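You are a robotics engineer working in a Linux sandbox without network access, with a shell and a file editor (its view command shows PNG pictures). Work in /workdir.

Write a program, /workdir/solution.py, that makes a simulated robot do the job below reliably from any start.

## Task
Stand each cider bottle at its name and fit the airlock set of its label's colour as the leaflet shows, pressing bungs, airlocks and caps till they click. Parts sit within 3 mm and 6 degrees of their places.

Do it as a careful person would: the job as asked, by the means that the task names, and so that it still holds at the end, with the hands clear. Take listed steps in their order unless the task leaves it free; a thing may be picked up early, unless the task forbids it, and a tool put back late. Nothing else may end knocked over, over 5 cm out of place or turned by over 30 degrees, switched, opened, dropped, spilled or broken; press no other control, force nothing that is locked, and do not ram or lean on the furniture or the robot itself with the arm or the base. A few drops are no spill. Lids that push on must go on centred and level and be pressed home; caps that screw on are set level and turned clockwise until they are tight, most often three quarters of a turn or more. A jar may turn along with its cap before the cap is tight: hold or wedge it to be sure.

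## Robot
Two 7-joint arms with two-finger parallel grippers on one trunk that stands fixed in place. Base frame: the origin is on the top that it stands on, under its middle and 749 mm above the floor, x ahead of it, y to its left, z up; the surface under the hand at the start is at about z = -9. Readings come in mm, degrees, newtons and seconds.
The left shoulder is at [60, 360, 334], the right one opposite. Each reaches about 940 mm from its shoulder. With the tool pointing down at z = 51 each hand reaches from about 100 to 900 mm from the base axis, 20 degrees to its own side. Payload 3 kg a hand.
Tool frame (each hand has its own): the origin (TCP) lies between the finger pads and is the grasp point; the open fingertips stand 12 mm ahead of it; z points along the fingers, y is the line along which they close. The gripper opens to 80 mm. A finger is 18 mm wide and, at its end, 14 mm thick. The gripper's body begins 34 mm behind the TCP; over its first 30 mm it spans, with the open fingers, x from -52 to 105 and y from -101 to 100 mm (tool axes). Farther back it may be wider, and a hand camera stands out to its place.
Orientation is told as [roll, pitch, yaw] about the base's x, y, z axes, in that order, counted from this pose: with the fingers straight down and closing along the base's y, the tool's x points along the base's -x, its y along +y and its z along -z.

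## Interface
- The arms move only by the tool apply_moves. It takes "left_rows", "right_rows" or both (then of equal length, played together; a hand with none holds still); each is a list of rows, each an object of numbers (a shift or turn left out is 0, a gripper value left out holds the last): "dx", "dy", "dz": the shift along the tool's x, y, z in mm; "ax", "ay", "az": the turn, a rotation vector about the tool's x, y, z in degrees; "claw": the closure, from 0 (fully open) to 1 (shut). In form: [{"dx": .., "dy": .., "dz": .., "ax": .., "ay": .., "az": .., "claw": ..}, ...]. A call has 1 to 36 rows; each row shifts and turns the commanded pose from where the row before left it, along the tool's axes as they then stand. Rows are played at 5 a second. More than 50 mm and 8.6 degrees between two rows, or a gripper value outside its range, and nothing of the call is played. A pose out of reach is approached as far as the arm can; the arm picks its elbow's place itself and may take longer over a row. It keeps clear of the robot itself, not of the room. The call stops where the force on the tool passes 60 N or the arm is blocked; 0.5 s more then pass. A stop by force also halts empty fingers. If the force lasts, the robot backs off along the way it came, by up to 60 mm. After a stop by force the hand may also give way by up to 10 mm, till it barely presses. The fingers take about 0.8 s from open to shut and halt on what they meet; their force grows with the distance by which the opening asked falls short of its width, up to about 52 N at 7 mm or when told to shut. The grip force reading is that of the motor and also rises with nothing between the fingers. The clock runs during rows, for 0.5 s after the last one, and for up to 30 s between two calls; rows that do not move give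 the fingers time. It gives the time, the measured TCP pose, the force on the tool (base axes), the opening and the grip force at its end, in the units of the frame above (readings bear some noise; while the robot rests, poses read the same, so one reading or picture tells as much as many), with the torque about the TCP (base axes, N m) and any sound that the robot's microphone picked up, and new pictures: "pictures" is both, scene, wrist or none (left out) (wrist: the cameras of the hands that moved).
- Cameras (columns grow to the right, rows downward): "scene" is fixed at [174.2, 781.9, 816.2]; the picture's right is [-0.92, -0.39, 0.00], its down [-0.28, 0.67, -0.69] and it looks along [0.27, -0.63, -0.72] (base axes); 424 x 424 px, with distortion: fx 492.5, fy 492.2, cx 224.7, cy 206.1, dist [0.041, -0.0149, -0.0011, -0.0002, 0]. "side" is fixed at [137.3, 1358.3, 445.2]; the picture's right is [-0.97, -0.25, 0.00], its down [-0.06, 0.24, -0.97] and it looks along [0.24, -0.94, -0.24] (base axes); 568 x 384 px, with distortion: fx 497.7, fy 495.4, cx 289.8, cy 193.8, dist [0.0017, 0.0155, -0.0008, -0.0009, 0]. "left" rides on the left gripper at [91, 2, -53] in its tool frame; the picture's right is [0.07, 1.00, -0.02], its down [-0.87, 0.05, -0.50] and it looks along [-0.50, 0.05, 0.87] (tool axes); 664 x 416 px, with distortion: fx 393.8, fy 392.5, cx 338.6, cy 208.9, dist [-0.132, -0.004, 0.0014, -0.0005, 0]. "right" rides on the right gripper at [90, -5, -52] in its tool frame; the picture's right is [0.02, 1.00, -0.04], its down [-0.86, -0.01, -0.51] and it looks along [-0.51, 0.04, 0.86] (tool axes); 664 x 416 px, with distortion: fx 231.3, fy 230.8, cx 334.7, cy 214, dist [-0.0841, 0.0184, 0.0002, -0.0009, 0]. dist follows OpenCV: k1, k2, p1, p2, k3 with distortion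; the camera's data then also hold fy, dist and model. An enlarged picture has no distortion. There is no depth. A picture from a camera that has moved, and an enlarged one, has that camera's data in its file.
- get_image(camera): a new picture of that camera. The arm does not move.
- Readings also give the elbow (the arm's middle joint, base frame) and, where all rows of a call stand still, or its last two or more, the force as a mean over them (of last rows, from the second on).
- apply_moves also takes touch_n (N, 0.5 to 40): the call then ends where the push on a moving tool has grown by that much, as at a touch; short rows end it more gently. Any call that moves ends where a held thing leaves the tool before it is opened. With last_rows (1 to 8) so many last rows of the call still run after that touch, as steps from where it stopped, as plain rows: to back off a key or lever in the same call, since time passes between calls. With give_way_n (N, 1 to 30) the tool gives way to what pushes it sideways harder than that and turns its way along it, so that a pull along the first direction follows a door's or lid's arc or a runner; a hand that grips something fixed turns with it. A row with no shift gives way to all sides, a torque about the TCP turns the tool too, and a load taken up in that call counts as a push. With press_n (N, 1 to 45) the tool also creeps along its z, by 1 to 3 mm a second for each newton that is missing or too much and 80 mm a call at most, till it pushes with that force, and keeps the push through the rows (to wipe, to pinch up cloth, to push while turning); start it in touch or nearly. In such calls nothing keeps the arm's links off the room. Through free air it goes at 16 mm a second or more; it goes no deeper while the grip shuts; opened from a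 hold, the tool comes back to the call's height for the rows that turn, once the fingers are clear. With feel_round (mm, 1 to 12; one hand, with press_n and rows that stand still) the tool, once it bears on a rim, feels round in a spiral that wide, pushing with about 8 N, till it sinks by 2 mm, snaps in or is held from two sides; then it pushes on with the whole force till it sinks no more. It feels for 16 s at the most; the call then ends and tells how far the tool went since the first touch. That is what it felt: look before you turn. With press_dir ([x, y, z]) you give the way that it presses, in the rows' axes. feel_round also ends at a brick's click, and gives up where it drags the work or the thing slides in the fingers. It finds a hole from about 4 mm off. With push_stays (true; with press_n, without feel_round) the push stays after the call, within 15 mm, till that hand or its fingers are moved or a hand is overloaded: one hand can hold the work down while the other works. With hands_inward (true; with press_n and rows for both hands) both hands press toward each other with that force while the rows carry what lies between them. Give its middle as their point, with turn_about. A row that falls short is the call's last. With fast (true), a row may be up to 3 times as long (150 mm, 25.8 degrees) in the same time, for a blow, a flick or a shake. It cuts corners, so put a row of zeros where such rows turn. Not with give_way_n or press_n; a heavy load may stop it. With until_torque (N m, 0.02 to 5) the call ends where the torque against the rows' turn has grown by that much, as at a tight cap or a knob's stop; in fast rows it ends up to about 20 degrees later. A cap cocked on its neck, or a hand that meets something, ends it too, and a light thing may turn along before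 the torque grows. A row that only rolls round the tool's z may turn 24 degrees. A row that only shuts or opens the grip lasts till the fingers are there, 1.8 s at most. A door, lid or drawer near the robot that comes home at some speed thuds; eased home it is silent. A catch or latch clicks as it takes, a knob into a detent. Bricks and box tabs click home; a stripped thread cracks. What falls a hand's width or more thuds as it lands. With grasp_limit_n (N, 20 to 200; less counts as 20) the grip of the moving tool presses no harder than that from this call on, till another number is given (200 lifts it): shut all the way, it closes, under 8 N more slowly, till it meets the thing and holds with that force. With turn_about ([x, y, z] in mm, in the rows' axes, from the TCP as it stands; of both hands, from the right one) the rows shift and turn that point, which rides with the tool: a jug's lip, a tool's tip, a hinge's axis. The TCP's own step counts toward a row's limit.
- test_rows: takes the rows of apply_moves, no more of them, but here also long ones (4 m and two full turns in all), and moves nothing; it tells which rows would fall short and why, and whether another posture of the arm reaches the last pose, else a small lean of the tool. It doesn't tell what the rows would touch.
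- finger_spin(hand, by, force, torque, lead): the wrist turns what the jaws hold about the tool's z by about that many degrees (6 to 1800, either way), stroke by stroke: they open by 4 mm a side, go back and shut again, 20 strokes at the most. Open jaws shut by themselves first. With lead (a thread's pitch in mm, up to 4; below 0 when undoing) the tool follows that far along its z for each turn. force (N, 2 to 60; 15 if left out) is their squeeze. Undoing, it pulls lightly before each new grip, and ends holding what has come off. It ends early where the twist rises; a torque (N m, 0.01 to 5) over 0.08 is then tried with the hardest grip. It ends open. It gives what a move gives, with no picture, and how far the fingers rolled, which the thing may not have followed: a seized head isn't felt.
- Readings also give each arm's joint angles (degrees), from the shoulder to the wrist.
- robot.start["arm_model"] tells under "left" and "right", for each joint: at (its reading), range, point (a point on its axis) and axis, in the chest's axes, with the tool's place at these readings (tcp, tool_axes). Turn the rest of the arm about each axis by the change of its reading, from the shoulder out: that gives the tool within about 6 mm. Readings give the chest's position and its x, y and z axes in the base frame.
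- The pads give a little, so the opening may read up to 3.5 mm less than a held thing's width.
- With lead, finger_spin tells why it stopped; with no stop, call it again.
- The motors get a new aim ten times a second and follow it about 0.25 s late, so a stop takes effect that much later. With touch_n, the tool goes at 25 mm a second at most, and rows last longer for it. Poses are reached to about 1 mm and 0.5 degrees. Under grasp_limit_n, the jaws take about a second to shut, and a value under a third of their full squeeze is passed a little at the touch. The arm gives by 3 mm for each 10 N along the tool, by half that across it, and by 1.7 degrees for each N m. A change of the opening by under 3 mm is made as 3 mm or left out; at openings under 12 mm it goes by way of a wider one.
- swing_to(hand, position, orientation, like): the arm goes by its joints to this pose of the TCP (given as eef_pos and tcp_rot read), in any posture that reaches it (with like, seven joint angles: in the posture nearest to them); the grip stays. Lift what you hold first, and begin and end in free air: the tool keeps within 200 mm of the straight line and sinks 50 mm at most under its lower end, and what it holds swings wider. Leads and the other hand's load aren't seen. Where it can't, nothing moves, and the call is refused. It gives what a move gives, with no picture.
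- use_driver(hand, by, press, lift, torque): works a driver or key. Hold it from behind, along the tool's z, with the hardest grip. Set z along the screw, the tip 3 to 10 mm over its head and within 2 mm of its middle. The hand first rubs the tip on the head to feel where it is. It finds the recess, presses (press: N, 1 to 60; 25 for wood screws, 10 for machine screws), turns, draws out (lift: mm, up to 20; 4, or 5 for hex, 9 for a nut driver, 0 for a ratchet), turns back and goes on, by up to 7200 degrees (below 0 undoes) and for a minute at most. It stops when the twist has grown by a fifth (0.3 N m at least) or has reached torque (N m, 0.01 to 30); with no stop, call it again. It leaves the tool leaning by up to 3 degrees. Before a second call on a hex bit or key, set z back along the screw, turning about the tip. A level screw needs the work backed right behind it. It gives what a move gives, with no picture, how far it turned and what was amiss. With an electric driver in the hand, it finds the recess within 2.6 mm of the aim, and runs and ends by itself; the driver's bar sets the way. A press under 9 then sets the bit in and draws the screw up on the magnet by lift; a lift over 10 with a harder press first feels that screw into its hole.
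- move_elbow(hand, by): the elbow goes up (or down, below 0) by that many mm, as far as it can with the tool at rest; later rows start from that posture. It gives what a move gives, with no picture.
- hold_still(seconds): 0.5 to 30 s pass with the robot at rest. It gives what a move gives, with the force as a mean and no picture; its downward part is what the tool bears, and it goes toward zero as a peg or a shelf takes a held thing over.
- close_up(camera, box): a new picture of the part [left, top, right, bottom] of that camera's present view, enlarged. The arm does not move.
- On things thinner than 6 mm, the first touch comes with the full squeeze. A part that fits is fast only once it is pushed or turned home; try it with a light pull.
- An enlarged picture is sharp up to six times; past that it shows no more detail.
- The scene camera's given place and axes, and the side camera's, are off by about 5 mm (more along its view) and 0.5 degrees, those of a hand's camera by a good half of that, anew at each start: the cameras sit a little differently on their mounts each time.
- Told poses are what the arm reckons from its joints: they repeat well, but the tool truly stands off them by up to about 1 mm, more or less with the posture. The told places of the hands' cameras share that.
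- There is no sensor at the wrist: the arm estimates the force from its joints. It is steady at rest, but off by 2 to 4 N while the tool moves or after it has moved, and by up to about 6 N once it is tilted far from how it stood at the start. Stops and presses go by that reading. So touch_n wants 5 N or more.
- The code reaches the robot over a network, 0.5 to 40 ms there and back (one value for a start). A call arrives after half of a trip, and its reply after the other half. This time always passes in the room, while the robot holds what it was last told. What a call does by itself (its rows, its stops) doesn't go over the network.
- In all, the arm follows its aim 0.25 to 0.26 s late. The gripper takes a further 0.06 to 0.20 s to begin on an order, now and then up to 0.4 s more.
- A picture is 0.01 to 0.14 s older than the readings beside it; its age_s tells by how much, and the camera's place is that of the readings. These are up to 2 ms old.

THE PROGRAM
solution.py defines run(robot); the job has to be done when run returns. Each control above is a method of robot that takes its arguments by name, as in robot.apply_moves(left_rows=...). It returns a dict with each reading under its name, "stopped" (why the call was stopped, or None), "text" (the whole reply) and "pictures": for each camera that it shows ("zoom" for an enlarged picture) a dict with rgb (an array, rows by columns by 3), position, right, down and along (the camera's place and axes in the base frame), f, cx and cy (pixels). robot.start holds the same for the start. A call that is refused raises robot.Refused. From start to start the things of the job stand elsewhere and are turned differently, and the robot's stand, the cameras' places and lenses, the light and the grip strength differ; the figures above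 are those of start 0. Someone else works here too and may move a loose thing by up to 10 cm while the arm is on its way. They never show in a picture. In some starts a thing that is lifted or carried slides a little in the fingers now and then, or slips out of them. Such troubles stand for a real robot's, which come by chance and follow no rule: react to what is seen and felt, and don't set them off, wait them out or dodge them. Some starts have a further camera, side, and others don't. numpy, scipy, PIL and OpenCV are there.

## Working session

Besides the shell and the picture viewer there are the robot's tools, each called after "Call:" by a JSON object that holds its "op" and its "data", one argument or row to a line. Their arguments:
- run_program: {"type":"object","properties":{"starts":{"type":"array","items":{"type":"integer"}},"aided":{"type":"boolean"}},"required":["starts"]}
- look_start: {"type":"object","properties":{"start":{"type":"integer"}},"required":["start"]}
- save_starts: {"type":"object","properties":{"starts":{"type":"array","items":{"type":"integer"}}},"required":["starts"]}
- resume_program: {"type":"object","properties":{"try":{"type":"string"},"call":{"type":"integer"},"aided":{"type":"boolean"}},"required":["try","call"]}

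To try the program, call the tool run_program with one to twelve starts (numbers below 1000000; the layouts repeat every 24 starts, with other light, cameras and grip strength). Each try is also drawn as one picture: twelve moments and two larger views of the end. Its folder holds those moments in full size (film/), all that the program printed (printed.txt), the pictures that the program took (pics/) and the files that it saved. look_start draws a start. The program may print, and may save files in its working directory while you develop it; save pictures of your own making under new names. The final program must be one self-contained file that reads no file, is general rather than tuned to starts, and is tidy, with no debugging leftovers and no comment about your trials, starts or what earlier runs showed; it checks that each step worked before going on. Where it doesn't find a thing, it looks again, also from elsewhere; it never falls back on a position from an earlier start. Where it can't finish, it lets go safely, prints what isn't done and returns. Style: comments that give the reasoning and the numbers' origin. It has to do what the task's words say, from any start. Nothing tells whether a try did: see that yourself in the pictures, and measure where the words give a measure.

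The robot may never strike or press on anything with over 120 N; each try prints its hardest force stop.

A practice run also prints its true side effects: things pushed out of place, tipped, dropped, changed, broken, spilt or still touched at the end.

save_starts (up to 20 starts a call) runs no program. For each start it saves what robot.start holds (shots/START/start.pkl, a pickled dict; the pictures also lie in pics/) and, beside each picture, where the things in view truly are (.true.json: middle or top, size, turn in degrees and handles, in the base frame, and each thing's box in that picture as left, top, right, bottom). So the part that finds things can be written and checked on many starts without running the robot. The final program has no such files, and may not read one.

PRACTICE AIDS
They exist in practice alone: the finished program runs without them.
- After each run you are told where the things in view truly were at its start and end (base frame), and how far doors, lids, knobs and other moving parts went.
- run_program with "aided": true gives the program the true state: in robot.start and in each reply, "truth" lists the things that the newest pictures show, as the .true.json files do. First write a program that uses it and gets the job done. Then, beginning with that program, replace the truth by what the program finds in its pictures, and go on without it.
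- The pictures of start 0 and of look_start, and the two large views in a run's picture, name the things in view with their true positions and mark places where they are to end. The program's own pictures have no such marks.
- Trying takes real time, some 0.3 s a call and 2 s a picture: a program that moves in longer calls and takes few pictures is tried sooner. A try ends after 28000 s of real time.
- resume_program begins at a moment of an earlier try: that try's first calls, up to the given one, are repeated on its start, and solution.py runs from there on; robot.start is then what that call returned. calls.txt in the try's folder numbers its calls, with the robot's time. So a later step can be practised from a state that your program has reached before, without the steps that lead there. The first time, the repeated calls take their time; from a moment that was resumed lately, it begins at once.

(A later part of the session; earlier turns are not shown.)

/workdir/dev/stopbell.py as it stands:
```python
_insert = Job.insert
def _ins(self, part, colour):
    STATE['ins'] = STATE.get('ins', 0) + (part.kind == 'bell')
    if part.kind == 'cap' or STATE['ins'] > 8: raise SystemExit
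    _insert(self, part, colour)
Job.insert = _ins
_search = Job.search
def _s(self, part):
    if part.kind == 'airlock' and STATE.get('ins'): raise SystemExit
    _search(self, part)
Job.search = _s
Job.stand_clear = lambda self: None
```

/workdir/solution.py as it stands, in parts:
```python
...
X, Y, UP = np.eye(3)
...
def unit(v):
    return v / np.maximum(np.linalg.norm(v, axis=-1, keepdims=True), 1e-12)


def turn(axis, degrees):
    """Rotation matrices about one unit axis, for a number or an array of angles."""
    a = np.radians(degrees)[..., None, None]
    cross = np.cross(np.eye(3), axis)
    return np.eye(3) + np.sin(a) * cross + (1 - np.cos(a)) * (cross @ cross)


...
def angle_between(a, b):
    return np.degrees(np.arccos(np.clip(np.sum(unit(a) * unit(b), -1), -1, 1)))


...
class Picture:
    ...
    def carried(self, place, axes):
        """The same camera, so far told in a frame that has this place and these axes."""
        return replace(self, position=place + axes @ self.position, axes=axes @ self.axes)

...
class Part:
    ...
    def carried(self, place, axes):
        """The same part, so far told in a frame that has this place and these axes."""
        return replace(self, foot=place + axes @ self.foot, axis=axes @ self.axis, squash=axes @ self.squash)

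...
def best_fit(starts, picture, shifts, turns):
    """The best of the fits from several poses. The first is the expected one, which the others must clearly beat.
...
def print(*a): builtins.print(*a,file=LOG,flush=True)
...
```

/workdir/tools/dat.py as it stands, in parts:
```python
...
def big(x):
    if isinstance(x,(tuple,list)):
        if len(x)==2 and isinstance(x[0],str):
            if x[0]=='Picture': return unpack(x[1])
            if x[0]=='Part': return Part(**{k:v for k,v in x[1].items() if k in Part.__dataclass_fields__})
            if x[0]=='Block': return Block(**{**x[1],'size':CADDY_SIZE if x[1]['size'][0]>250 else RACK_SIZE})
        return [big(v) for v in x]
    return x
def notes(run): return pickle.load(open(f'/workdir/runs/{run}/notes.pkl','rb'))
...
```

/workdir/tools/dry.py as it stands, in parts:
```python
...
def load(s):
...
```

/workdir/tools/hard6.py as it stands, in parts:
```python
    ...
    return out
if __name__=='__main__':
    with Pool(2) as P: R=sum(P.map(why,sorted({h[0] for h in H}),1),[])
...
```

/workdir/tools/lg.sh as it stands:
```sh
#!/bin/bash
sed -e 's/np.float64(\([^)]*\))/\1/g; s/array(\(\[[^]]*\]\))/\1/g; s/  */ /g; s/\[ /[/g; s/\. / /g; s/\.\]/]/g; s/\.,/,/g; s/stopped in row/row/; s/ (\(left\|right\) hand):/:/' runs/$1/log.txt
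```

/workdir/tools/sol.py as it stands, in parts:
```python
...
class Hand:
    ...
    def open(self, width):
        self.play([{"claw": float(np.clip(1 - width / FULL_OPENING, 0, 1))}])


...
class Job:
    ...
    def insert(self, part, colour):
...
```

```bash
cd /workdir && python3 tools/build.py dev/common.py dev/log.py dev/stopbell.py; cat src/40_fit.py; cat tools/dat.py tools/show.py | head -70
```

```text
# ---------------------------------------------------------------------------------------------
# Measuring: fitting outlines to the edges in pictures
# ---------------------------------------------------------------------------------------------

# Brightness counts for less than colour, since shadows and the table's grain change only the former.
EDGE_CHANNELS = np.array([(0.25, 0.25, 0.25), (1, -1, 0), (0.5, 0.5, -1)], np.float32)


def find_edges(picture, points, normals, reach):
    """Look up to reach mm across an outline for the picture's edge.

    Gives the outline's points that are in view, the edges' pixels, the outline's normals in the
    picture (scaled to mm per pixel) and how distinct each edge is, from 0 to 1.
    """
    pixels = picture.project(points)
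    ahead = picture.project(points + 0.1 * np.cross(normals, unit(points - picture.position))) - pixels
    across = unit(ahead[:, ::-1] * (1, -1))
    density = np.abs(np.sum((picture.project(points + 0.1 * normals) - pixels) * across, -1)) / 0.1
    span = np.maximum(reach * density, 2.5)[:, None]
    seen = picture.shows(pixels + span * across) & picture.shows(pixels - span * across) & (picture.depth(points) > 20)
    points, pixels, across, density, span = points[seen], pixels[seen], across[seen], density[seen], span[seen]
    if not seen.any():
        return points, pixels, across, density
    steps = np.linspace(-1.15, 1.15, 47)
    lines = pixels[:, None] + (span * steps)[..., None] * across[:, None]
    aside = (across[:, ::-1] * (1, -1) * np.maximum(0.2 * density, 0.7)[:, None])[:, None]
    values = np.mean([sample(picture.rgb, lines + k * aside) for k in (-2, -1, 0, 1, 2)], 0) @ EDGE_CHANNELS.T
    blur = max(0.7 / (0.05 * np.median(span)), 1.0)  # 0.7 pixels, in steps along the line
    slope = np.linalg.norm(ndimage.gaussian_filter1d(values, blur, axis=1, order=1, mode="nearest"), axis=-1) * blur
    peak = (slope[:, 1:-1] >= slope[:, :-2]) & (slope[:, 1:-1] >= slope[:, 2:])
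    best = 1 + np.argmax(peak * np.sqrt(slope[:, 1:-1]) * np.exp(-0.6 * steps[1:-1] ** 2), 1)
    before, at, after = (slope[np.arange(len(best)), best + k] for k in (-1, 0, 1))
    offset = steps[best] + 0.05 * np.clip((after - before) / np.maximum(4 * at - 2 * before - 2 * after, 1e-6), -1, 1)
    distinct = peak.any(1) * at ** 2 / (at ** 2 + 3.0 ** 2)  # grain alone gives slopes of about 1
    return points, pixels + offset[:, None] * span * across, across / density[:, None], distinct


def fit_edges(scene, spread, reaches, start=None):
    """Find the numbers for which outlines lie on the pictures' edges.

    scene(numbers) gives pairs of picture and thing; spread is how far from zero each number is
    expected to be. Gives the numbers and the share of the visible outlines that lies on edges.
    """
    spread = np.asarray(spread, float)
    numbers = np.zeros(len(spread)) if start is None else np.array(start, float)
    agreement = 0.0
    for reach in reaches:
        pairs = scene(numbers)
        edges = [find_edges(picture, *thing.outline(picture.position), reach) for picture, thing in pairs]

        def misses(values):
            return np.concatenate([np.sum((picture.project(old.take_along(new, points)) - pixels) * normals, -1)
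                                   for (_, old), (picture, new), (points, pixels, normals, _)
                                   in zip(pairs, scene(values), edges)])

        miss = misses(numbers)
        if len(miss) < 12:
            return numbers, 0.0
        jacobian = np.column_stack([(misses(numbers + 0.01 * step) - miss) / 0.01 for step in np.diag(spread)])
        distinct = np.concatenate([edge[3] for edge in edges])
        pixel = np.concatenate([np.linalg.norm(edge[2], axis=1) for edge in edges])
        tolerance = np.maximum(reach / 4, 0.5 * pixel)
        change = np.zeros(len(spread))
        for widening in (3, 2, 1.4, 1, 1):  # edges that belong to something else drop out step by step
            left = miss + jacobian @ change
            weight = distinct / (1 + (left / (widening * tolerance)) ** 2) ** 2 / (0.2 ** 2 + pixel ** 2)
            change = -np.linalg.solve(jacobian.T @ (weight[:, None] * jacobian) + np.eye(len(spread)),
                                      jacobian.T @ (weight * miss) + numbers / spread)
        numbers = numbers + change * spread
        agreement = np.mean((np.abs(miss + jacobian @ change) < np.maximum(0.3, pixel)) & (distinct > 0.2))
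    return numbers, agreement


def calibrate(caddy, views):
    """Fit the caddy's place and size and both cameras' errors to views of it; also gives how well they agree.

    The spreads are the stated errors of a hand's camera; each view may also be off by the
    few tenths of a millimetre by which the told pose changes with the posture.
    """
    def scene(numbers):
        block = replace(caddy, top=caddy.top + numbers[:3], yaw=caddy.yaw + numbers[3], scale=caddy.scale + numbers[4])
        cameras, shifts = numbers[5:17].reshape(2, 6), numbers[17:].reshape(-1, 3)
        return [(picture.corrected(cameras[picture.hand]).carried(shift, np.eye(3)), block)
                for picture, shift in zip(views, shifts)]

    spread = [20, 20, 10, 5, 0.05] + 2 * [3, 3, 4, 0.3, 0.3, 0.3] + 3 * len(views) * [0.15]
    numbers, agreement = fit_edges(scene, spread, (16, 12, 9, 7, 5, 3, 2, 1.5))
    return scene(numbers)[0][1], numbers[5:17].reshape(2, 6), agreement


def fit_block(block, pictures, reaches):
    """The block moved on the table to where the pictures show it, and how well they agree."""
    def scene(numbers):
        return [(picture, replace(block, top=block.top + numbers[:3], yaw=block.yaw + numbers[3]))
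                for picture in pictures]

    numbers, agreement = fit_edges(scene, [reaches[0], reaches[0], 0.5, reaches[0] / 2], reaches)
    return scene(numbers)[0][1], agreement


def fit_part(part, pictures, shifts, turns):
    """The part moved to where the pictures show it, and how well they agree.

    shifts and turns (about its middle) are the ways in which it can be off, each as long as is likely.
    """
    def scene(numbers):
        shift, rotation = numbers[:len(shifts)] @ shifts, from_rotvec(numbers[len(shifts):-1] @ turns)
        grown = replace(part, scale=part.scale * (1 + 0.01 * numbers[-1]))
        moved = grown.carried(part.middle + shift - rotation @ grown.middle, rotation)
        return [(picture, moved) for picture in pictures]

    # The size is left free by 1 %, or else blurred edges would be taken for a change of distance.
    numbers, agreement = fit_edges(scene, np.ones(len(shifts) + len(turns) + 1), (5, 3.5, 2.5, 1.5, 1))
    return scene(np.append(numbers[:-1], 0))[0][1], agreement


def points_in_view(thing, picture):
    return len(find_edges(picture, *thing.outline(picture.position), 1)[0])


def best_fit(starts, picture, shifts, turns):
    """The best of the fits from several poses. The first is the expected one, which the others must clearly beat.

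    Some 30 % agree by chance, and a short piece of outline easily fits some edge: a pose that shows less of
    the part than the expected one counts for that much less.
    """
    fits = [fit_part(start, [picture], shifts, turns) for start in starts]
    enough = max(points_in_view(starts[0], picture), 50)  # a rim has about 60 points
    return max(fits, key=lambda fit: (fit[1] - 0.3 + 0.08 * (fit is fits[0]))
               * min(points_in_view(fit[0], picture), enough))
import sys,pickle,time;sys.path.insert(0,'/workdir/tools')
from sol import *
def unpack(d):
    d=dict(d);d['rgb']=cv2.imdecode(d['rgb'],1);d['hidden']=cv2.imdecode(d['hidden'],0)>0;return Picture(**d)
COL={'apple':'green','pear':'yellow','cherry':'red'}
def truth_things(th):
    parts=[];caddy=None;other=[]
    C=[t for t in th if 'caddy' in t['name']][0];s=C['size'][0]/300
    caddy=Block(CADDY_SIZE,np.array(C['centre'])+16*s*UP,C['yaw'],s)
    for t in th:
        n=t['name'];w=n.split()
        if n.endswith('cider bottle'): kind,col='bottle',COL[w[0]]
        elif w[-1] in('bung','cap','airlock'): kind,col=w[-1],w[0]
        elif w[-1]=='bell': kind,col='bell','white'
        else:
            if 'caddy' not in n: other.append(t)
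            continue
        ax=turn(UP,t['yaw'])@turn(Y,-t.get('tilt',0))@UP
        p=Part(kind,col,np.zeros(3),ax,s,'loose');p.foot=np.array(t['centre'])-ax*p.length/2;parts.append(p)
    return caddy,parts,other
def hmap(P,cell=5):
    H=np.full((1100//cell,1700//cell),-99.)
    i=((1000-P[:,0])/cell).astype(int);j=((850-P[:,1])/cell).astype(int);k=(i>=0)&(i<H.shape[0])&(j>=0)&(j<H.shape[1])&(P[:,2]>-60)
    np.maximum.at(H,(i[k],j[k]),P[k,2]);im=cv2.applyColorMap(np.clip((H+30)/400*255,0,255).astype(np.uint8),cv2.COLORMAP_TURBO);im[H<-90]=0;return im
def draw(pic,things,k=1,col=(255,0,255),im=None,**kw):
    if im is None: im=cv2.resize(pic.rgb[:,:,::-1],None,fx=k,fy=k,interpolation=cv2.INTER_CUBIC if k>1 else cv2.INTER_AREA)
    for t in things:
        P=t.outline(pic.position,**kw)[0];P=P[pic.depth(P)>20]
        for u in (pic.project(P)+.5)*k-.5:
            if 0<=u[0]<im.shape[1]-1 and 0<=u[1]<im.shape[0]-1: im[int(round(u[1])),int(round(u[0]))]=col
    return im
def sheet(ims,n,out='view/a.png',size=None):
    if size: ims=[cv2.resize(i,None,fx=min(size[0]/i.shape[1],size[1]/i.shape[0]),fy=min(size[0]/i.shape[1],size[1]/i.shape[0]),interpolation=cv2.INTER_AREA) for i in ims]
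    h=max(i.shape[0] for i in ims);w=max(i.shape[1] for i in ims);R=(len(ims)+n-1)//n
    M=np.zeros((R*h,n*w,3),np.uint8)
    for i,im in enumerate(ims): M[i//n*h:i//n*h+im.shape[0],i%n*w:i%n*w+im.shape[1]]=im
    cv2.imwrite(out,M)
def big(x):
    if isinstance(x,(tuple,list)):
        if len(x)==2 and isinstance(x[0],str):
            if x[0]=='Picture': return unpack(x[1])
            if x[0]=='Part': return Part(**{k:v for k,v in x[1].items() if k in Part.__dataclass_fields__})
            if x[0]=='Block': return Block(**{**x[1],'size':CADDY_SIZE if x[1]['size'][0]>250 else RACK_SIZE})
        return [big(v) for v in x]
    return x
def notes(run): return pickle.load(open(f'/workdir/runs/{run}/notes.pkl','rb'))
def label(im,t): im=np.ascontiguousarray(im);cv2.putText(im,t,(4,22),0,0.8,(255,0,255),2);return im
np.set_printoptions(precision=2,suppress=True,linewidth=200)
def handed(V): return [v if isinstance(v,Picture) else replace(v[1],hand=v[0]) for v in V]
import sys;sys.path.insert(0,'/workdir/tools')
from dat import *
ims=[];N=None
for a in sys.argv[1:]:
    if 'start' in a: run=a;N=notes(run);continue
    tag,d,tr=N[int(a)];d=big(d);pic=d[0];T=[t for t in d[1:3] if isinstance(t,(Part,Block))][-1:]
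    im=pic.rgb[:,:,::-1].copy();im[pic.hidden]=im[pic.hidden]*(1,.8,.8)
    for t in T:
        P=t.outline(pic.position)[0];P=P[pic.depth(P)>20]
        for u in pic.project(P): cv2.circle(im,(int(u[0]*4),int(u[1]*4)),5,(255,0,255),-1,cv2.LINE_AA,2)
    ims.append(label(im,f'{run[4:]} {a} {tag}'))
sheet(ims,3,size=(500,400))
```

Call:
{"op": "run_program", "data": {
  "starts": [7041],
  "aided": true
}}

```text
start 7041: the program ran to its end; ended at 943 s after 777 calls; force stops 0; side effects: al pear cap is still touched; picture: runs/059_start7041/film.png
truly, at the start (base frame, mm): bottle caddy middle [319.0, 71.0, 9.0], turned -94.0 degrees; apple cider bottle middle [264.0, 334.0, 65.0], turned 162.0 degrees; airlock bell middle [343.0, 318.0, 10.0], turned 118.0 degrees; pear cider bottle middle [469.0, 236.0, 65.0], turned -153.0 degrees; airlock bell middle [400.0, -38.0, 10.0], turned 59.0 degrees; cherry cider bottle middle [360.0, 468.0, 65.0], turned -48.0 degrees; airlock bell middle [456.0, -254.0, 10.0], turned 156.0 degrees; green bung middle [156.0, -31.0, 6.0], turned -99.0 degrees; green airlock middle [434.0, -377.0, 10.0], turned 143.0 degrees; green airlock cap middle [287.0, -229.0, -1.0], turned -149.0 degrees; yellow bung middle [246.0, -153.0, 6.0], turned -95.0 degrees; yellow airlock middle [538.0, -172.0, 10.0], turned 29.0 degrees; yellow airlock cap middle [208.0, -235.0, -1.0], turned -124.0 degrees; red bung middle [450.0, 165.0, 6.0], turned 31.0 degrees; red airlock middle [363.0, -212.0, 42.0], turned -71.0 degrees; red airlock cap middle [34.0, -209.0, -1.0], turned -86.0 degrees
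truly, at the end (base frame, mm): bottle caddy middle [319.0, 71.0, 9.0], turned -94.0 degrees; apple cider bottle middle [325.0, 168.0, 73.0], turned 130.0 degrees; airlock bell middle [319.0, 73.0, 185.0], turned -172.0 degrees; pear cider bottle middle [319.0, 71.0, 73.0], turned -53.0 degrees; airlock bell middle [311.0, -23.0, 185.0], turned 58.0 degrees; cherry cider bottle middle [313.0, -24.0, 73.0], turned -147.0 degrees; airlock bell middle [326.0, 166.0, 185.0], turned -93.0 degrees; green bung middle [325.0, 168.0, 144.0], turned 170.0 degrees; green airlock middle [325.0, 168.0, 176.0], turned 3.0 degrees; green airlock cap middle [287.0, -229.0, -1.0], turned -149.0 degrees; yellow bung middle [319.0, 71.0, 144.0], turned -104.0 degrees; yellow airlock middle [319.0, 71.0, 176.0], turned -23.0 degrees; yellow airlock cap middle [208.0, -234.0, 50.0], turned -123.0 degrees; red bung middle [313.0, -24.0, 144.0], turned -101.0 degrees; red airlock middle [313.0, -24.0, 176.0], turned -25.0 degrees; red airlock cap middle [34.0, -209.0, -1.0], turned -86.0 degrees
```

```bash
cd /workdir && cp data/final_v4.py solution.py; tools/lg.sh 059_start7041 | grep -E "^#" | grep -E "calibrated|red airlock|bell|FELT|touch" | tail -32 | cut -c1-220; tools/lg.sh 059_start7041 | grep -A2 calibrated | cut -c1-300
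```

```text
#67 touch [0.7 0.4 1.6] 
#70 top touch [-0.1 0.8 1.9] 
#71 plan red airlock left 0.6 0 None 
#72 measure red airlock [0.2 -0.5 -0 ] 0 0.83 | err [0.1 0 -0.5] prior [-0.1 0.6 -0.5] tilt 0
#73 search red airlock 1 0.51 [361.5 -212.4 41.8] [0 0 1] 
#74 examine red airlock 3 0.69 [362.1 -212.1 41.7] [0 -0 1] 
#75 plan red airlock left 0.6 0 None 
#76 measure red airlock [0.3 -0.2 -0 ] 0 0.88 | err [0.5 -0.4 -0.3] prior [0.1 -0.1 -0.3] tilt 0
#77 load red airlock [-0.2 0.5 0.4] 0.4 0.89 | err [0.2 -0.1 -0.7] prior [-0.3 -0.2 -0.3] tilt -0
#79 touch [0.2 -0.2 1 ] 
#80 done red airlock - 
#81 measure red airlock [-1.2 -0.8 0.1] 0 0.87 | err [-0.7 -0.2 -1.4] prior [0.5 0.6 -1.4] tilt 0
#82 top touch [0.7 -0.5 1.7] 
#83 plan white bell right 2.2 -12 None 
#84 measure white bell [-0.6 0.1 0 ] 0 1.0 | err [-0.6 0.1 -0.2] prior [0 0 -0.2] tilt 0
#85 load white bell [1.2 0.5 -1.4] 2.8 0.95 | err [-0.9 -1.4 1.4] prior [-0.3 -0.7 -0.2] tilt -0
#87 touch [-0.3 -0.1 -0.5] 
#88 measure white bell [0.3 2.3 0.1] 0 0.96 | err [-0.3 0.8 -0.3] prior [-0.5 -1.5 -0.4] tilt 0
#89 done white bell home 
#90 plan white bell right 0.9 0 None 
#91 measure white bell [0.9 -0.4 0.1] 0 1.0 | err [-0.1 0.6 -0.1] prior [-1 1 -0.2] tilt 0
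#92 load white bell [0.9 0.3 3.2] 5.1 0.96 | err [0.1 -1.1 1.1] prior [-0.2 -0.2 4.4] tilt 3
#94 touch [-0.1 0.1 -0.3] 
#95 measure white bell [-0.1 -1.5 0.1] 0 1.0 | err [-1.2 0.5 -0.7] prior [-1 1.9 -0.8] tilt 0
#96 done white bell home 
#97 plan white bell left 3.1 20 None 
#98 measure white bell [-1.3 0.1 0.1] 0 1.0 | err [-1.3 0.1 -0.1] prior [0 0 -0.2] tilt 0
#99 load white bell [1.1 0.1 -1.1] 2.7 0.97 | err [0.5 -0.3 0.4] prior [-0.9 0 -0.2] tilt -0
#100 measure red airlock [0.6 0.6 -0 ] 0 0.88 | err [-1.1 0.5 -0.4] prior [-1.7 -0.2 -0.4] tilt 0
#101 touch [-0.3 -0 0.1] 
#102 measure white bell [-2.7 0.2 0.2] 0 0.99 | err [-1.8 -0.3 -0.4] prior [0.9 -0.5 -0.6] tilt 0
#103 done white bell home 
#2 calibrated Block(size=[300, 100, 32], top=[318.3, 71.3, 24.1], yaw=85.9426527999723, scale=0.9545434809030706) [[1.4 -0.1 3.3 -0.3 0.1 0 ]
 [-0.7 0.5 -0.6 -0.1 -0.3 0.2]] 1.0 16 
#3 rack Block(size=[200, 60, 30], top=[362.6, -211.3, 22.4], yaw=91.09411117747453, scale=0.9545434809030706) 0.99 
```

```bash
cd /workdir && cat > dev/peek2.py <<'EOF'
import numpy as np
def run(robot):
    r = robot.start
    h = min(("left", "right"), key=lambda h: r[h + "_eef_pos"][2])
    print(h, r[h + "_eef_pos"], r[h + "_tcp_rot"], r[h + "_joint angles"], r[h + "_force"], r[h + "_width"], (r.get("stopped") or "")[:70], r.get("heard"))
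    z = robot.close_up(camera=h, box=[200, 110, 480, 390])
    robot.close_up(camera="scene", box=[130, 50, 290, 210])
    z = robot.close_up(camera="side", box=[200, 80, 380, 240])
    print([(x["name"], x["centre"], x["tilt"]) for x in z["truth"] if x["centre"][2] > 60 and x["centre"][1] < 20])
EOF
cp dev/peek2.py solution.py
```

```text
(no output)
```

Call:
{"op": "resume_program", "data": {
  "try": "056_start7041",
  "call": 949,
  "aided": true
}}

```text
start 7041: the program ran to its end; ended at 1160 s after 3 calls; force stops 0; side effects: al pear bell is still touched; al cherry lock is still touched; picture: runs/060_start7041/film.png
truly, at the start (base frame, mm): bottle caddy middle [319.0, 71.0, 9.0], turned -94.0 degrees; apple cider bottle middle [264.0, 334.0, 65.0], turned 162.0 degrees; airlock bell middle [343.0, 318.0, 10.0], turned 118.0 degrees; pear cider bottle middle [469.0, 236.0, 65.0], turned -153.0 degrees; airlock bell middle [400.0, -38.0, 10.0], turned 59.0 degrees; cherry cider bottle middle [360.0, 468.0, 65.0], turned -48.0 degrees; airlock bell middle [456.0, -254.0, 10.0], turned 156.0 degrees; green bung middle [156.0, -31.0, 6.0], turned -99.0 degrees; green airlock middle [434.0, -377.0, 10.0], turned 143.0 degrees; green airlock cap middle [287.0, -229.0, -1.0], turned -149.0 degrees; yellow bung middle [246.0, -153.0, 6.0], turned -95.0 degrees; yellow airlock middle [538.0, -172.0, 10.0], turned 29.0 degrees; yellow airlock cap middle [208.0, -235.0, -1.0], turned -124.0 degrees; red bung middle [450.0, 165.0, 6.0], turned 31.0 degrees; red airlock middle [363.0, -212.0, 42.0], turned -71.0 degrees; red airlock cap middle [34.0, -209.0, -1.0], turned -86.0 degrees
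truly, at the end (base frame, mm): bottle caddy middle [319.0, 71.0, 9.0], turned -94.0 degrees; apple cider bottle middle [325.0, 168.0, 73.0], turned 172.0 degrees; airlock bell middle [321.0, 73.0, 185.0], turned 177.0 degrees; pear cider bottle middle [320.0, 71.0, 73.0], turned 146.0 degrees; airlock bell middle [290.0, -12.0, 231.0], turned -15.0 degrees; cherry cider bottle middle [292.0, -12.0, 96.0], turned -167.0 degrees; airlock bell middle [325.0, 169.0, 185.0], turned -124.0 degrees; green bung middle [325.0, 168.0, 144.0], turned 171.0 degrees; green airlock middle [325.0, 168.0, 176.0], turned 6.0 degrees; green airlock cap middle [287.0, -229.0, -1.0], turned -149.0 degrees; yellow bung middle [320.0, 71.0, 144.0], turned -62.0 degrees; yellow airlock middle [320.0, 71.0, 176.0], turned -20.0 degrees; yellow airlock cap middle [208.0, -235.0, -1.0], turned -124.0 degrees; red bung middle [292.0, -12.0, 167.0], turned -100.0 degrees; red airlock middle [292.0, -12.0, 199.0], turned -60.0 degrees; red airlock cap middle [34.0, -209.0, -1.0], turned -86.0 degrees
left [295.6, -11.8, 253.3] [0.8, -49.9, 179.1] [22.1, 9.5, 22.0, 122.3, 29.3, 88.3, -147.1] [3.3, -0.8, 1.3] 20.8 stopped in row 6 (left hand): the force on the tool changed by as much None
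[('airlock bell', [290.0, -12.0, 231.0], 1), ('cherry cider bottle', [292.0, -12.0, 96.0], 0), ('red bung', [292.0, -12.0, 167.0], 0), ('red airlock', [292.0, -12.0, 199.0], 0)]
```

Call:
{"op": "resume_program", "data": {
  "try": "056_start7041",
  "call": 1034,
  "aided": true
}}

```text
start 7041: the program ran to its end; ended at 1305 s after 3 calls; force stops 0; side effects: al pear bell is still touched; picture: runs/061_start7041/film.png
truly, at the start (base frame, mm): bottle caddy middle [319.0, 71.0, 9.0], turned -94.0 degrees; apple cider bottle middle [264.0, 334.0, 65.0], turned 162.0 degrees; airlock bell middle [343.0, 318.0, 10.0], turned 118.0 degrees; pear cider bottle middle [469.0, 236.0, 65.0], turned -153.0 degrees; airlock bell middle [400.0, -38.0, 10.0], turned 59.0 degrees; cherry cider bottle middle [360.0, 468.0, 65.0], turned -48.0 degrees; airlock bell middle [456.0, -254.0, 10.0], turned 156.0 degrees; green bung middle [156.0, -31.0, 6.0], turned -99.0 degrees; green airlock middle [434.0, -377.0, 10.0], turned 143.0 degrees; green airlock cap middle [287.0, -229.0, -1.0], turned -149.0 degrees; yellow bung middle [246.0, -153.0, 6.0], turned -95.0 degrees; yellow airlock middle [538.0, -172.0, 10.0], turned 29.0 degrees; yellow airlock cap middle [208.0, -235.0, -1.0], turned -124.0 degrees; red bung middle [450.0, 165.0, 6.0], turned 31.0 degrees; red airlock middle [363.0, -212.0, 42.0], turned -71.0 degrees; red airlock cap middle [34.0, -209.0, -1.0], turned -86.0 degrees
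truly, at the end (base frame, mm): bottle caddy middle [318.0, 71.0, 9.0], turned -94.0 degrees; apple cider bottle middle [325.0, 168.0, 73.0], turned 172.0 degrees; airlock bell middle [320.0, 73.0, 185.0], turned 177.0 degrees; pear cider bottle middle [320.0, 71.0, 73.0], turned 146.0 degrees; airlock bell middle [290.0, -8.0, 259.0], turned -95.0 degrees; cherry cider bottle middle [290.0, -10.0, 96.0], turned -165.0 degrees; airlock bell middle [325.0, 169.0, 185.0], turned -124.0 degrees; green bung middle [325.0, 168.0, 144.0], turned 171.0 degrees; green airlock middle [325.0, 168.0, 176.0], turned 6.0 degrees; green airlock cap middle [287.0, -229.0, -1.0], turned -149.0 degrees; yellow bung middle [320.0, 71.0, 144.0], turned -62.0 degrees; yellow airlock middle [320.0, 71.0, 176.0], turned -21.0 degrees; yellow airlock cap middle [208.0, -235.0, -1.0], turned -124.0 degrees; red bung middle [290.0, -10.0, 167.0], turned -99.0 degrees; red airlock middle [290.0, -10.0, 198.0], turned -59.0 degrees; red airlock cap middle [34.0, -209.0, -1.0], turned -86.0 degrees
left [291.4, -13.6, 280.2] [0.5, -52.8, 99.5] [29.1, 22.0, 39.9, 104.6, -20.1, 112.0, -184.6] [2.3, 0.8, -1.8] 20.8  None
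[('airlock bell', [290.0, -8.0, 259.0], 1), ('cherry cider bottle', [290.0, -10.0, 96.0], 0), ('red bung', [290.0, -10.0, 167.0], 0), ('red airlock', [290.0, -10.0, 198.0], 0)]
```

Call:
{"op": "resume_program", "data": {
  "try": "056_start7041",
  "call": 818,
  "aided": true
}}

```text
start 7041: the program ran to its end; ended at 998 s after 3 calls; force stops 0; side effects: al pear bell is still touched; al cherry lock does not stay where it was left; al cherry bung does not stay where it was left; al cherry does not stay where it was left; picture: runs/062_start7041/film.png
truly, at the start (base frame, mm): bottle caddy middle [319.0, 71.0, 9.0], turned -94.0 degrees; apple cider bottle middle [264.0, 334.0, 65.0], turned 162.0 degrees; airlock bell middle [343.0, 318.0, 10.0], turned 118.0 degrees; pear cider bottle middle [469.0, 236.0, 65.0], turned -153.0 degrees; airlock bell middle [400.0, -38.0, 10.0], turned 59.0 degrees; cherry cider bottle middle [360.0, 468.0, 65.0], turned -48.0 degrees; airlock bell middle [456.0, -254.0, 10.0], turned 156.0 degrees; green bung middle [156.0, -31.0, 6.0], turned -99.0 degrees; green airlock middle [434.0, -377.0, 10.0], turned 143.0 degrees; green airlock cap middle [287.0, -229.0, -1.0], turned -149.0 degrees; yellow bung middle [246.0, -153.0, 6.0], turned -95.0 degrees; yellow airlock middle [538.0, -172.0, 10.0], turned 29.0 degrees; yellow airlock cap middle [208.0, -235.0, -1.0], turned -124.0 degrees; red bung middle [450.0, 165.0, 6.0], turned 31.0 degrees; red airlock middle [363.0, -212.0, 42.0], turned -71.0 degrees; red airlock cap middle [34.0, -209.0, -1.0], turned -86.0 degrees
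truly, at the end (base frame, mm): bottle caddy middle [319.0, 71.0, 9.0], turned -94.0 degrees; apple cider bottle middle [325.0, 168.0, 73.0], turned 172.0 degrees; airlock bell middle [321.0, 73.0, 185.0], turned 177.0 degrees; pear cider bottle middle [320.0, 71.0, 73.0], turned 147.0 degrees; airlock bell middle [305.0, -25.0, 261.0], turned 66.0 degrees; cherry cider bottle middle [308.0, -25.0, 114.0], turned -146.0 degrees; airlock bell middle [325.0, 169.0, 185.0], turned -124.0 degrees; green bung middle [325.0, 168.0, 144.0], turned 171.0 degrees; green airlock middle [325.0, 168.0, 176.0], turned 6.0 degrees; green airlock cap middle [287.0, -229.0, -1.0], turned -149.0 degrees; yellow bung middle [320.0, 71.0, 144.0], turned -62.0 degrees; yellow airlock middle [320.0, 71.0, 176.0], turned -20.0 degrees; yellow airlock cap middle [208.0, -235.0, -1.0], turned -124.0 degrees; red bung middle [304.0, -25.0, 184.0], turned -79.0 degrees; red airlock middle [302.0, -25.0, 216.0], turned -40.0 degrees; red airlock cap middle [34.0, -209.0, -1.0], turned -86.0 degrees
left [312.5, -26.5, 282.0] [-0.2, -21.3, 169.8] [38.0, -2.2, 13.4, 126.9, 14.9, 72.3, -145.5] [1.6, -0.9, -3.6] 20.3  None
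[('airlock bell', [305.0, -25.0, 261.0], 35), ('cherry cider bottle', [308.0, -25.0, 114.0], 3), ('red bung', [304.0, -25.0, 184.0], 3), ('red airlock', [302.0, -25.0, 216.0], 3)]
```

```bash
cd /workdir && cat > tools/bells.py <<'EOF'
import sys,glob;sys.path.insert(0,'/workdir/tools')
from dat import *
out=[]
for f in sorted(glob.glob('runs/*/notes.pkl')):
    run=f.split('/')[1]
    if int(run[:3])<20: continue
    try: N=notes(run)
    except Exception as e: continue
    for i,(tag,d,tr) in enumerate(N):
        if tag=='load' and tr and i+1<len(N) and N[i+1][0]=='measure':
            if d[2][1]['kind']=='bottle': continue
            if N[i+1][1][1][1]['state']!='fitted': continue
            after=[t for t,_,_ in N[i+2:i+5]]
            out.append((run,i,d,tr,N[i+1][1],N[i+1][2],after))
pickle.dump(out,open('data/inserts.pkl','wb'))
from collections import Counter
print(Counter(o[2][2][1]['kind'] for o in out)); print(Counter(o[2][2][1]['kind'] for o in out if 'FELT' in o[6])); print(Counter(o[0][:3] for o in out))
EOF
python3 tools/bells.py
```

```text
Counter({'bung': 277, 'airlock': 275, 'bell': 274, 'cap': 259})
Counter({'airlock': 3, 'cap': 3, 'bung': 2, 'bell': 1})
Counter({'023': 150, '035': 144, '037': 144, '034': 143, '036': 138, '020': 105, '030': 78, '032': 69, '031': 63, '040': 42, '059': 9})
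```

```bash
cd /workdir && cp data/final_v4.py solution.py && cat > tools/bells2.py <<'EOF'
import sys,glob;sys.path.insert(0,'/workdir/tools')
from dat import *
D=pickle.load(open('data/inserts.pkl','rb'))
def true(tr,p,jaws=None):
    c=[t for t in tr if t['name'].split()[-1]==p.kind]
    t=min(c,key=lambda t:np.linalg.norm(np.array(t['centre'])-p.middle))
    ax=UP
    if jaws is not None: ax=max((turn(jaws,s*float(t['tilt']))@UP for s in(1,-1)),key=lambda a:a@p.axis)
    return replace(p,foot=np.array(t['centre'])-ax*p.length/2,axis=ax),t['tilt']
def cases(kind):
    for run,i,d,tr,m,tr2,after in D:
        if d[2][1]['kind']!=kind or int(run[:3])<30: continue
        pic,exp,pose,place,axes,op=big(d);pic2,prior,est=big(m)
        try: tb,tilt=true(tr,pose,axes[:,1]);ta,_=true(tr2,est)
        except ValueError: continue
        if np.linalg.norm(ta.middle-est.middle)>20: continue
        y=unit(axes[:,1]*(1,1,0));F=np.array([np.cross(UP,y),y,UP])
        yield run,i,pic,exp,pose,place,axes,op,pic2,prior,est,tb,tilt,ta,F,after
if __name__=='__main__':
  for kind in sys.argv[1:]:
    R=[]
    for run,i,pic,exp,pose,place,axes,op,pic2,prior,est,tb,tilt,ta,F,after in cases(kind):
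        sl=np.degrees(np.arcsin(axes[2,0]))
        r=np.concatenate([F@(exp.foot-tb.foot),F@(pose.foot-tb.foot),F@(prior.top-ta.top),F@(est.top-ta.top),F@(pose.foot-tb.foot-est.top+ta.top),F@(pose.foot-tb.foot-prior.top+ta.top),F@(exp.foot-tb.foot-est.top+ta.top),[sl,tilt,angle_between(pose.axis,tb.axis)],[angle_between(est.axis,UP),angle_between(prior.axis,UP),0]]);R.append(r)
        if np.hypot(*r[12:14])>2.2 or 'FELT' in after: print(run,i,r.reshape(-1,3).round(1).tolist(),'FELT' in after)
    R=np.array(R);print(kind,len(R))
    for k,n in enumerate('exp.foot pose.foot prior.top est.top aim aim(prior) aim(exp) slant,tilt,axerr supptilt'.split()): print(n,'mean',R[:,3*k:3*k+3].mean(0),'sd',R[:,3*k:3*k+3].std(0),'max',np.abs(R[:,3*k:3*k+3]).max(0))
EOF
python3 tools/bells2.py bell
```

```text
030_start21 112 [[1.3, 0.4, 0.6], [2.9, 0.6, 1.1], [-1.6, 0.7, 0.4], [0.3, 0.4, 0.4], [2.6, 0.1, 0.8], [4.5, -0.1, 0.7], [1.1, -0.1, 0.2], [-19.8, 0.0, 3.5], [0.0, 0.0, 0.0]] False
034_start2031 101 [[-0.0, -0.5, 0.5], [2.0, 0.1, -0.0], [1.7, 0.5, -0.6], [-0.4, 0.1, -0.6], [2.4, 0.0, 0.6], [0.3, -0.3, 0.6], [0.4, -0.6, 1.0], [-27.3, 0.0, 2.8], [0.0, 0.0, 0.0]] False
035_start2025 96 [[0.0, 0.9, 0.2], [2.8, 1.0, 2.5], [-0.2, 0.2, -0.1], [-0.2, 0.9, -0.1], [2.9, 0.1, 2.6], [3.0, 0.7, 2.6], [0.2, 0.0, 0.3], [-20.1, 0.0, 0.7], [0.0, 0.0, 0.0]] False
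036_start3025 86 [[-0.5, -0.2, -0.7], [-3.3, -0.1, -0.2], [-0.1, 0.3, -0.4], [-0.1, -0.6, -0.4], [-3.2, 0.5, 0.3], [-3.2, -0.3, 0.3], [-0.4, 0.3, -0.3], [-26.8, 0.0, 4.3], [0.0, 0.0, 0.0]] False
037_start3034 85 [[-0.0, -0.1, -0.4], [3.9, 2.2, 0.4], [-1.3, 1.2, 0.8], [-0.1, 0.6, 0.8], [4.0, 1.6, -0.4], [5.2, 1.0, -0.4], [0.1, -0.7, -1.2], [-26.6, 0.0, 6.6], [0.0, 0.0, 0.0]] True
040_start5024 368 [[-0.2, -0.2, -1.0], [3.4, -0.3, 0.2], [0.1, -0.3, -0.4], [1.2, 0.2, -0.5], [2.2, -0.5, 0.7], [3.3, -0.1, 0.5], [-1.4, -0.4, -0.5], [-12.2, 0.0, 6.4], [0.0, 0.0, 0.0]] False
059_start7041 99 [[-0.9, 0.1, -0.2], [1.2, 0.2, 0.5], [-1.7, 0.5, -0.4], [-1.2, -0.3, -0.4], [2.4, 0.4, 0.8], [2.9, -0.3, 0.8], [0.3, 0.4, 0.2], [-20.0, 0.0, 2.6], [0.0, 0.0, 0.0]] False
bell 208
exp.foot mean [-0.43  0.05 -0.14] sd [0.69 0.43 0.64] max [3.   1.26 4.33]
pose.foot mean [0.05 0.26 0.25] sd [0.87 0.5  0.59] max [3.88 2.43 2.54]
prior.top mean [-0.27  0.23  0.16] sd [0.94 0.78 0.42] max [2.56 2.34 1.33]
est.top mean [-0.08  0.24  0.12] sd [0.55 0.51 0.42] max [2.12 1.73 1.48]
aim mean [0.13 0.02 0.14] sd [0.89 0.46 0.64] max [4.01 1.73 2.65]
aim(prior) mean [0.32 0.04 0.1 ] sd [1.31 0.82 0.65] max [5.18 2.43 2.64]
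aim(exp) mean [-0.35 -0.19 -0.26] sd [0.74 0.5  0.7 ] max [3.22 1.44 4.83]
slant,tilt,axerr mean [-7.74  0.17  1.55] sd [16.25  0.43  1.17] max [62.1   3.    6.65]
supptilt mean [0. 0. 0.] sd [0. 0. 0.] max [0. 0. 0.]
```

```bash
cd /workdir && python3 tools/show.py 030_start21 112 034_start2031 101 035_start2025 96 036_start3025 86 037_start3034 85 040_start5024 368
```

```text
(no output)
```

View /workdir/view/a.png

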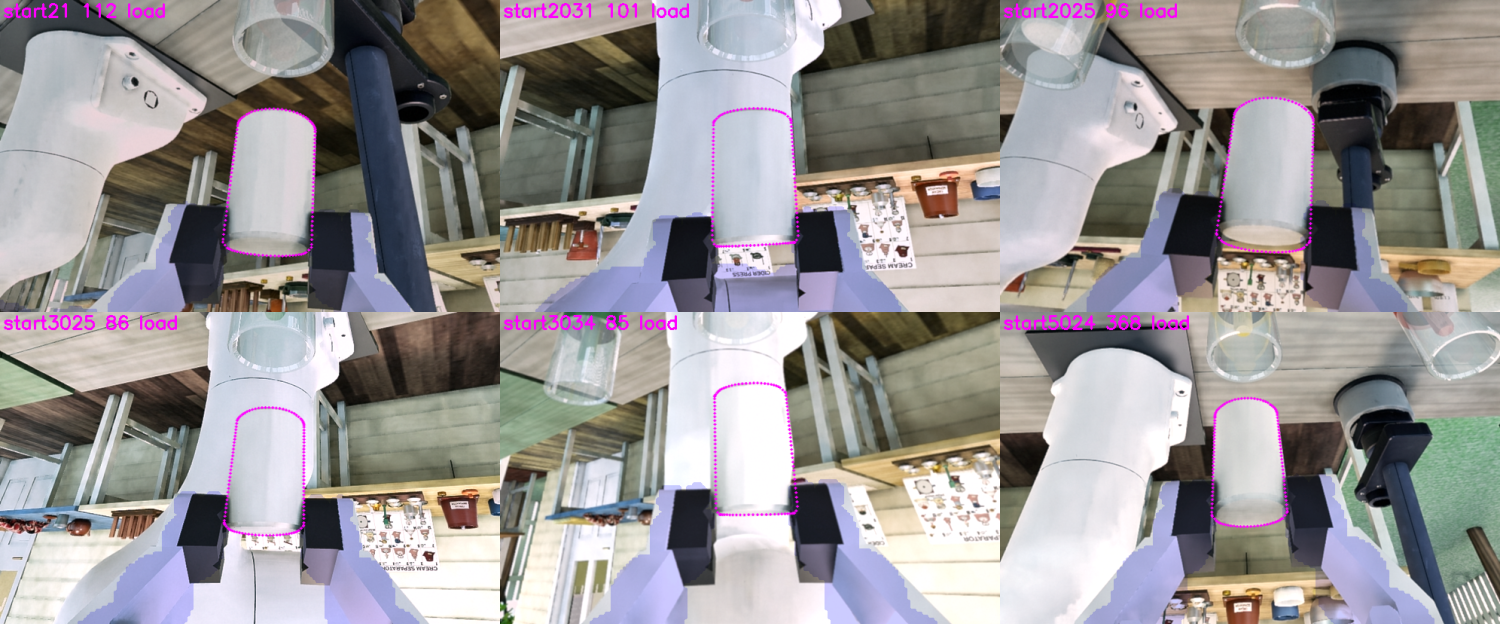

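```bash
cd /workdir && cat > tools/bells3.py <<'EOF'
import sys;sys.path.insert(0,'/workdir/tools')
from bells2 import *
from multiprocessing import Pool
kind=sys.argv[1]
C=list(cases(kind))
SET=[(1.5,3),(0.5,1),(0.3,0.6),(0.2,0.4),(0.12,0.25),(0.06,0.12)]
def f(n):
    run,i,pic,exp,pose,place,axes,op,pic2,prior,est,tb,tilt,ta,F,after=C[n]
    jaws=axes[:,1];across=np.cross(jaws,exp.axis);out=[]
    for sx,sw in SET:
        p,a=best_fit([exp,exp.carried(-6*UP,np.eye(3))],pic,np.array([sx*across,0.6*jaws,2*exp.axis]),np.array([sw*jaws,min(sw,1)*across]))
        out.append([*(F@(p.foot-tb.foot-est.top+ta.top)),a,angle_between(p.axis,tb.axis)])
    return out
cv2.setNumThreads(1)
with Pool(6) as P: R=np.array(P.map(f,range(len(C))))
for k,s in enumerate(SET):
    r=R[:,k];h=np.hypot(r[:,0],r[:,1])
    print(s,'mean',r[:,:3].mean(0),'sd',r[:,:3].std(0),'worst',np.sort(h)[-5:],'agree',np.sort(r[:,3])[:3],'tilt',r[:,4].max().round(1))
EOF
nproc; OMP_NUM_THREADS=1 OPENBLAS_NUM_THREADS=1 python3 tools/bells3.py bell; python3 tools/bells2.py bung airlock cap | grep -E "^(bung|airlock|cap|aim |aim\(exp|slant)|True"
cat > dev/rim.py <<'EOF'
import numpy as np
from scipy.spatial.transform import Rotation
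def run(robot):
    r = robot.start; h = "left"
    R = Rotation.from_euler("xyz", r[h + "_tcp_rot"], degrees=True).as_matrix() @ np.diag([-1., 1, -1])
    def go(v, n=1, **k):
        v = R.T @ np.array(v, float) / n
        r = robot.apply_moves(left_rows=[dict(dx=v[0], dy=v[1], dz=v[2])] * n, **k)
        z = robot.close_up(camera=h, box=[200, 110, 480, 390])
        print(r[h + "_eef_pos"], r[h + "_force"], (r.get("stopped") or "")[:16], [(x["centre"], x["tilt"]) for x in z["truth"] if x["centre"][2] > 170 and x["centre"][1] < 20])
    go((-3.5, 0, -22), 3)
    for _ in range(9): go((0, 0, -2))
    go((0, 0, 15), 2)
EOF
cp dev/rim.py solution.py
```

```text
2
(1.5, 3) mean [0.19 0.04 0.16] sd [1.03 0.49 0.72] worst [2.24 2.57 2.83 4.14 9.79] agree [0.24 0.25 0.38] tilt 8.4
(0.5, 1) mean [-0.21  0.02 -0.23] sd [0.67 0.46 0.6 ] worst [1.67 1.87 2.02 2.17 2.72] agree [0.22 0.25 0.39] tilt 1.5
(0.3, 0.6) mean [-0.29  0.02 -0.3 ] sd [0.7  0.46 0.62] worst [1.78 1.89 1.97 2.73 2.9 ] agree [0.2  0.25 0.39] tilt 2.5
(0.2, 0.4) mean [-0.33  0.03 -0.34] sd [0.72 0.47 0.7 ] worst [1.91 1.95 2.   2.97 2.98] agree [0.24 0.28 0.4 ] tilt 2.8
(0.12, 0.25) mean [-0.34  0.03 -0.33] sd [0.74 0.46 0.64] worst [1.92 1.94 2.02 3.01 3.14] agree [0.21 0.26 0.37] tilt 2.9
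(0.06, 0.12) mean [-0.35  0.02 -0.34] sd [0.74 0.45 0.65] worst [1.93 1.95 2.07 3.04 3.22] agree [0.21 0.24 0.39] tilt 3.0
036_start3036 47 [[-8.2, -0.0, -4.3], [-7.2, 0.4, -1.1], [0.3, -0.4, -0.6], [-0.3, 0.1, -0.5], [-6.9, 0.2, -0.6], [-7.5, 0.8, -0.5], [-7.9, -0.2, -3.8], [64.7, 22.0, 20.5], [0.0, 0.0, 0.0]] True
037_start3036 37 [[-0.0, -0.6, 0.5], [2.4, -0.7, 4.0], [-0.5, 0.2, -0.5], [-0.3, 0.6, -0.5], [2.6, -1.3, 4.4], [2.8, -0.9, 4.5], [0.2, -1.2, 1.0], [42.8, 1.0, 0.3], [0.0, 0.0, 0.0]] True
bung 210
aim mean [-0.11  0.07  0.14] sd [0.8  0.5  0.58] max [6.89 1.5  4.44]
aim(exp) mean [-0.39 -0.16 -0.15] sd [0.81 0.55 0.63] max [7.87 1.56 3.77]
slant,tilt,axerr mean [-2.5   0.38  0.7 ] sd [18.56  1.58  1.43] max [64.7  22.   20.47]
030_start10 83 [[-1.0, 0.4, 1.4], [0.3, 0.4, 1.1], [-1.3, 0.7, -0.7], [-2.8, 0.7, -0.2], [3.1, -0.3, 1.3], [1.6, -0.3, 1.8], [1.8, -0.3, 1.7], [-48.7, 0.0, 2.1], [0.0, 0.0, 0.0]] True
034_start2018 81 [[0.3, -0.1, 0.3], [1.6, 0.6, 0.8], [-2.0, 0.3, -0.3], [-1.1, 0.8, -0.1], [2.7, -0.3, 0.9], [3.6, 0.3, 1.1], [1.5, -1.0, 0.4], [-55.1, 0.0, 0.5], [0.0, 0.0, 0.0]] True
airlock 212
aim mean [ 0.61 -0.17 -0.08] sd [2.49 0.47 3.75] max [20.6   1.85 38.26]
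aim(exp) mean [ 0.77 -0.25  0.06] sd [2.54 0.55 3.77] max [20.87  1.69 38.27]
slant,tilt,axerr mean [-44.43   1.07   1.31] sd [24.66  5.56  5.51] max [62.4  47.   46.98]
032_start5 167 [[-0.0, 0.1, 4.9], [7.2, 0.2, 1.2], [-0.1, 0.1, -0.0], [0.8, 0.7, -0.1], [6.3, -0.5, 1.3], [7.2, 0.2, 1.2], [-0.9, -0.6, 5.0], [-48.9, 1.0, 21.8], [0.0, 0.0, 0.0]] True
032_start5 171 [[0.6, -0.7, 4.8], [3.2, -1.7, -0.4], [0.1, 0.0, -0.1], [0.2, 0.2, -0.2], [3.0, -1.9, -0.2], [3.1, -1.7, -0.3], [0.4, -0.9, 5.1], [-49.0, 0.0, 0.3], [0.0, 0.0, 0.0]] True
035_start2046 116 [[-0.8, -0.1, -0.4], [-0.1, 0.4, -0.5], [-0.4, -0.7, 0.6], [-7.0, 2.1, 0.6], [6.9, -1.7, -1.1], [0.2, 1.1, -1.2], [6.3, -2.2, -1.0], [35.0, 0.0, 0.4], [0.0, 0.0, 0.0]] True
cap 198
aim mean [0.12 0.01 0.03] sd [0.89 0.5  0.51] max [6.91 1.88 1.31]
aim(exp) mean [-0.32 -0.27 -0.18] sd [0.83 0.53 0.91] max [6.28 2.24 5.06]
slant,tilt,axerr mean [-2.56  0.25  0.7 ] sd [18.27  0.78  1.57] max [62.2   5.   21.79]
```

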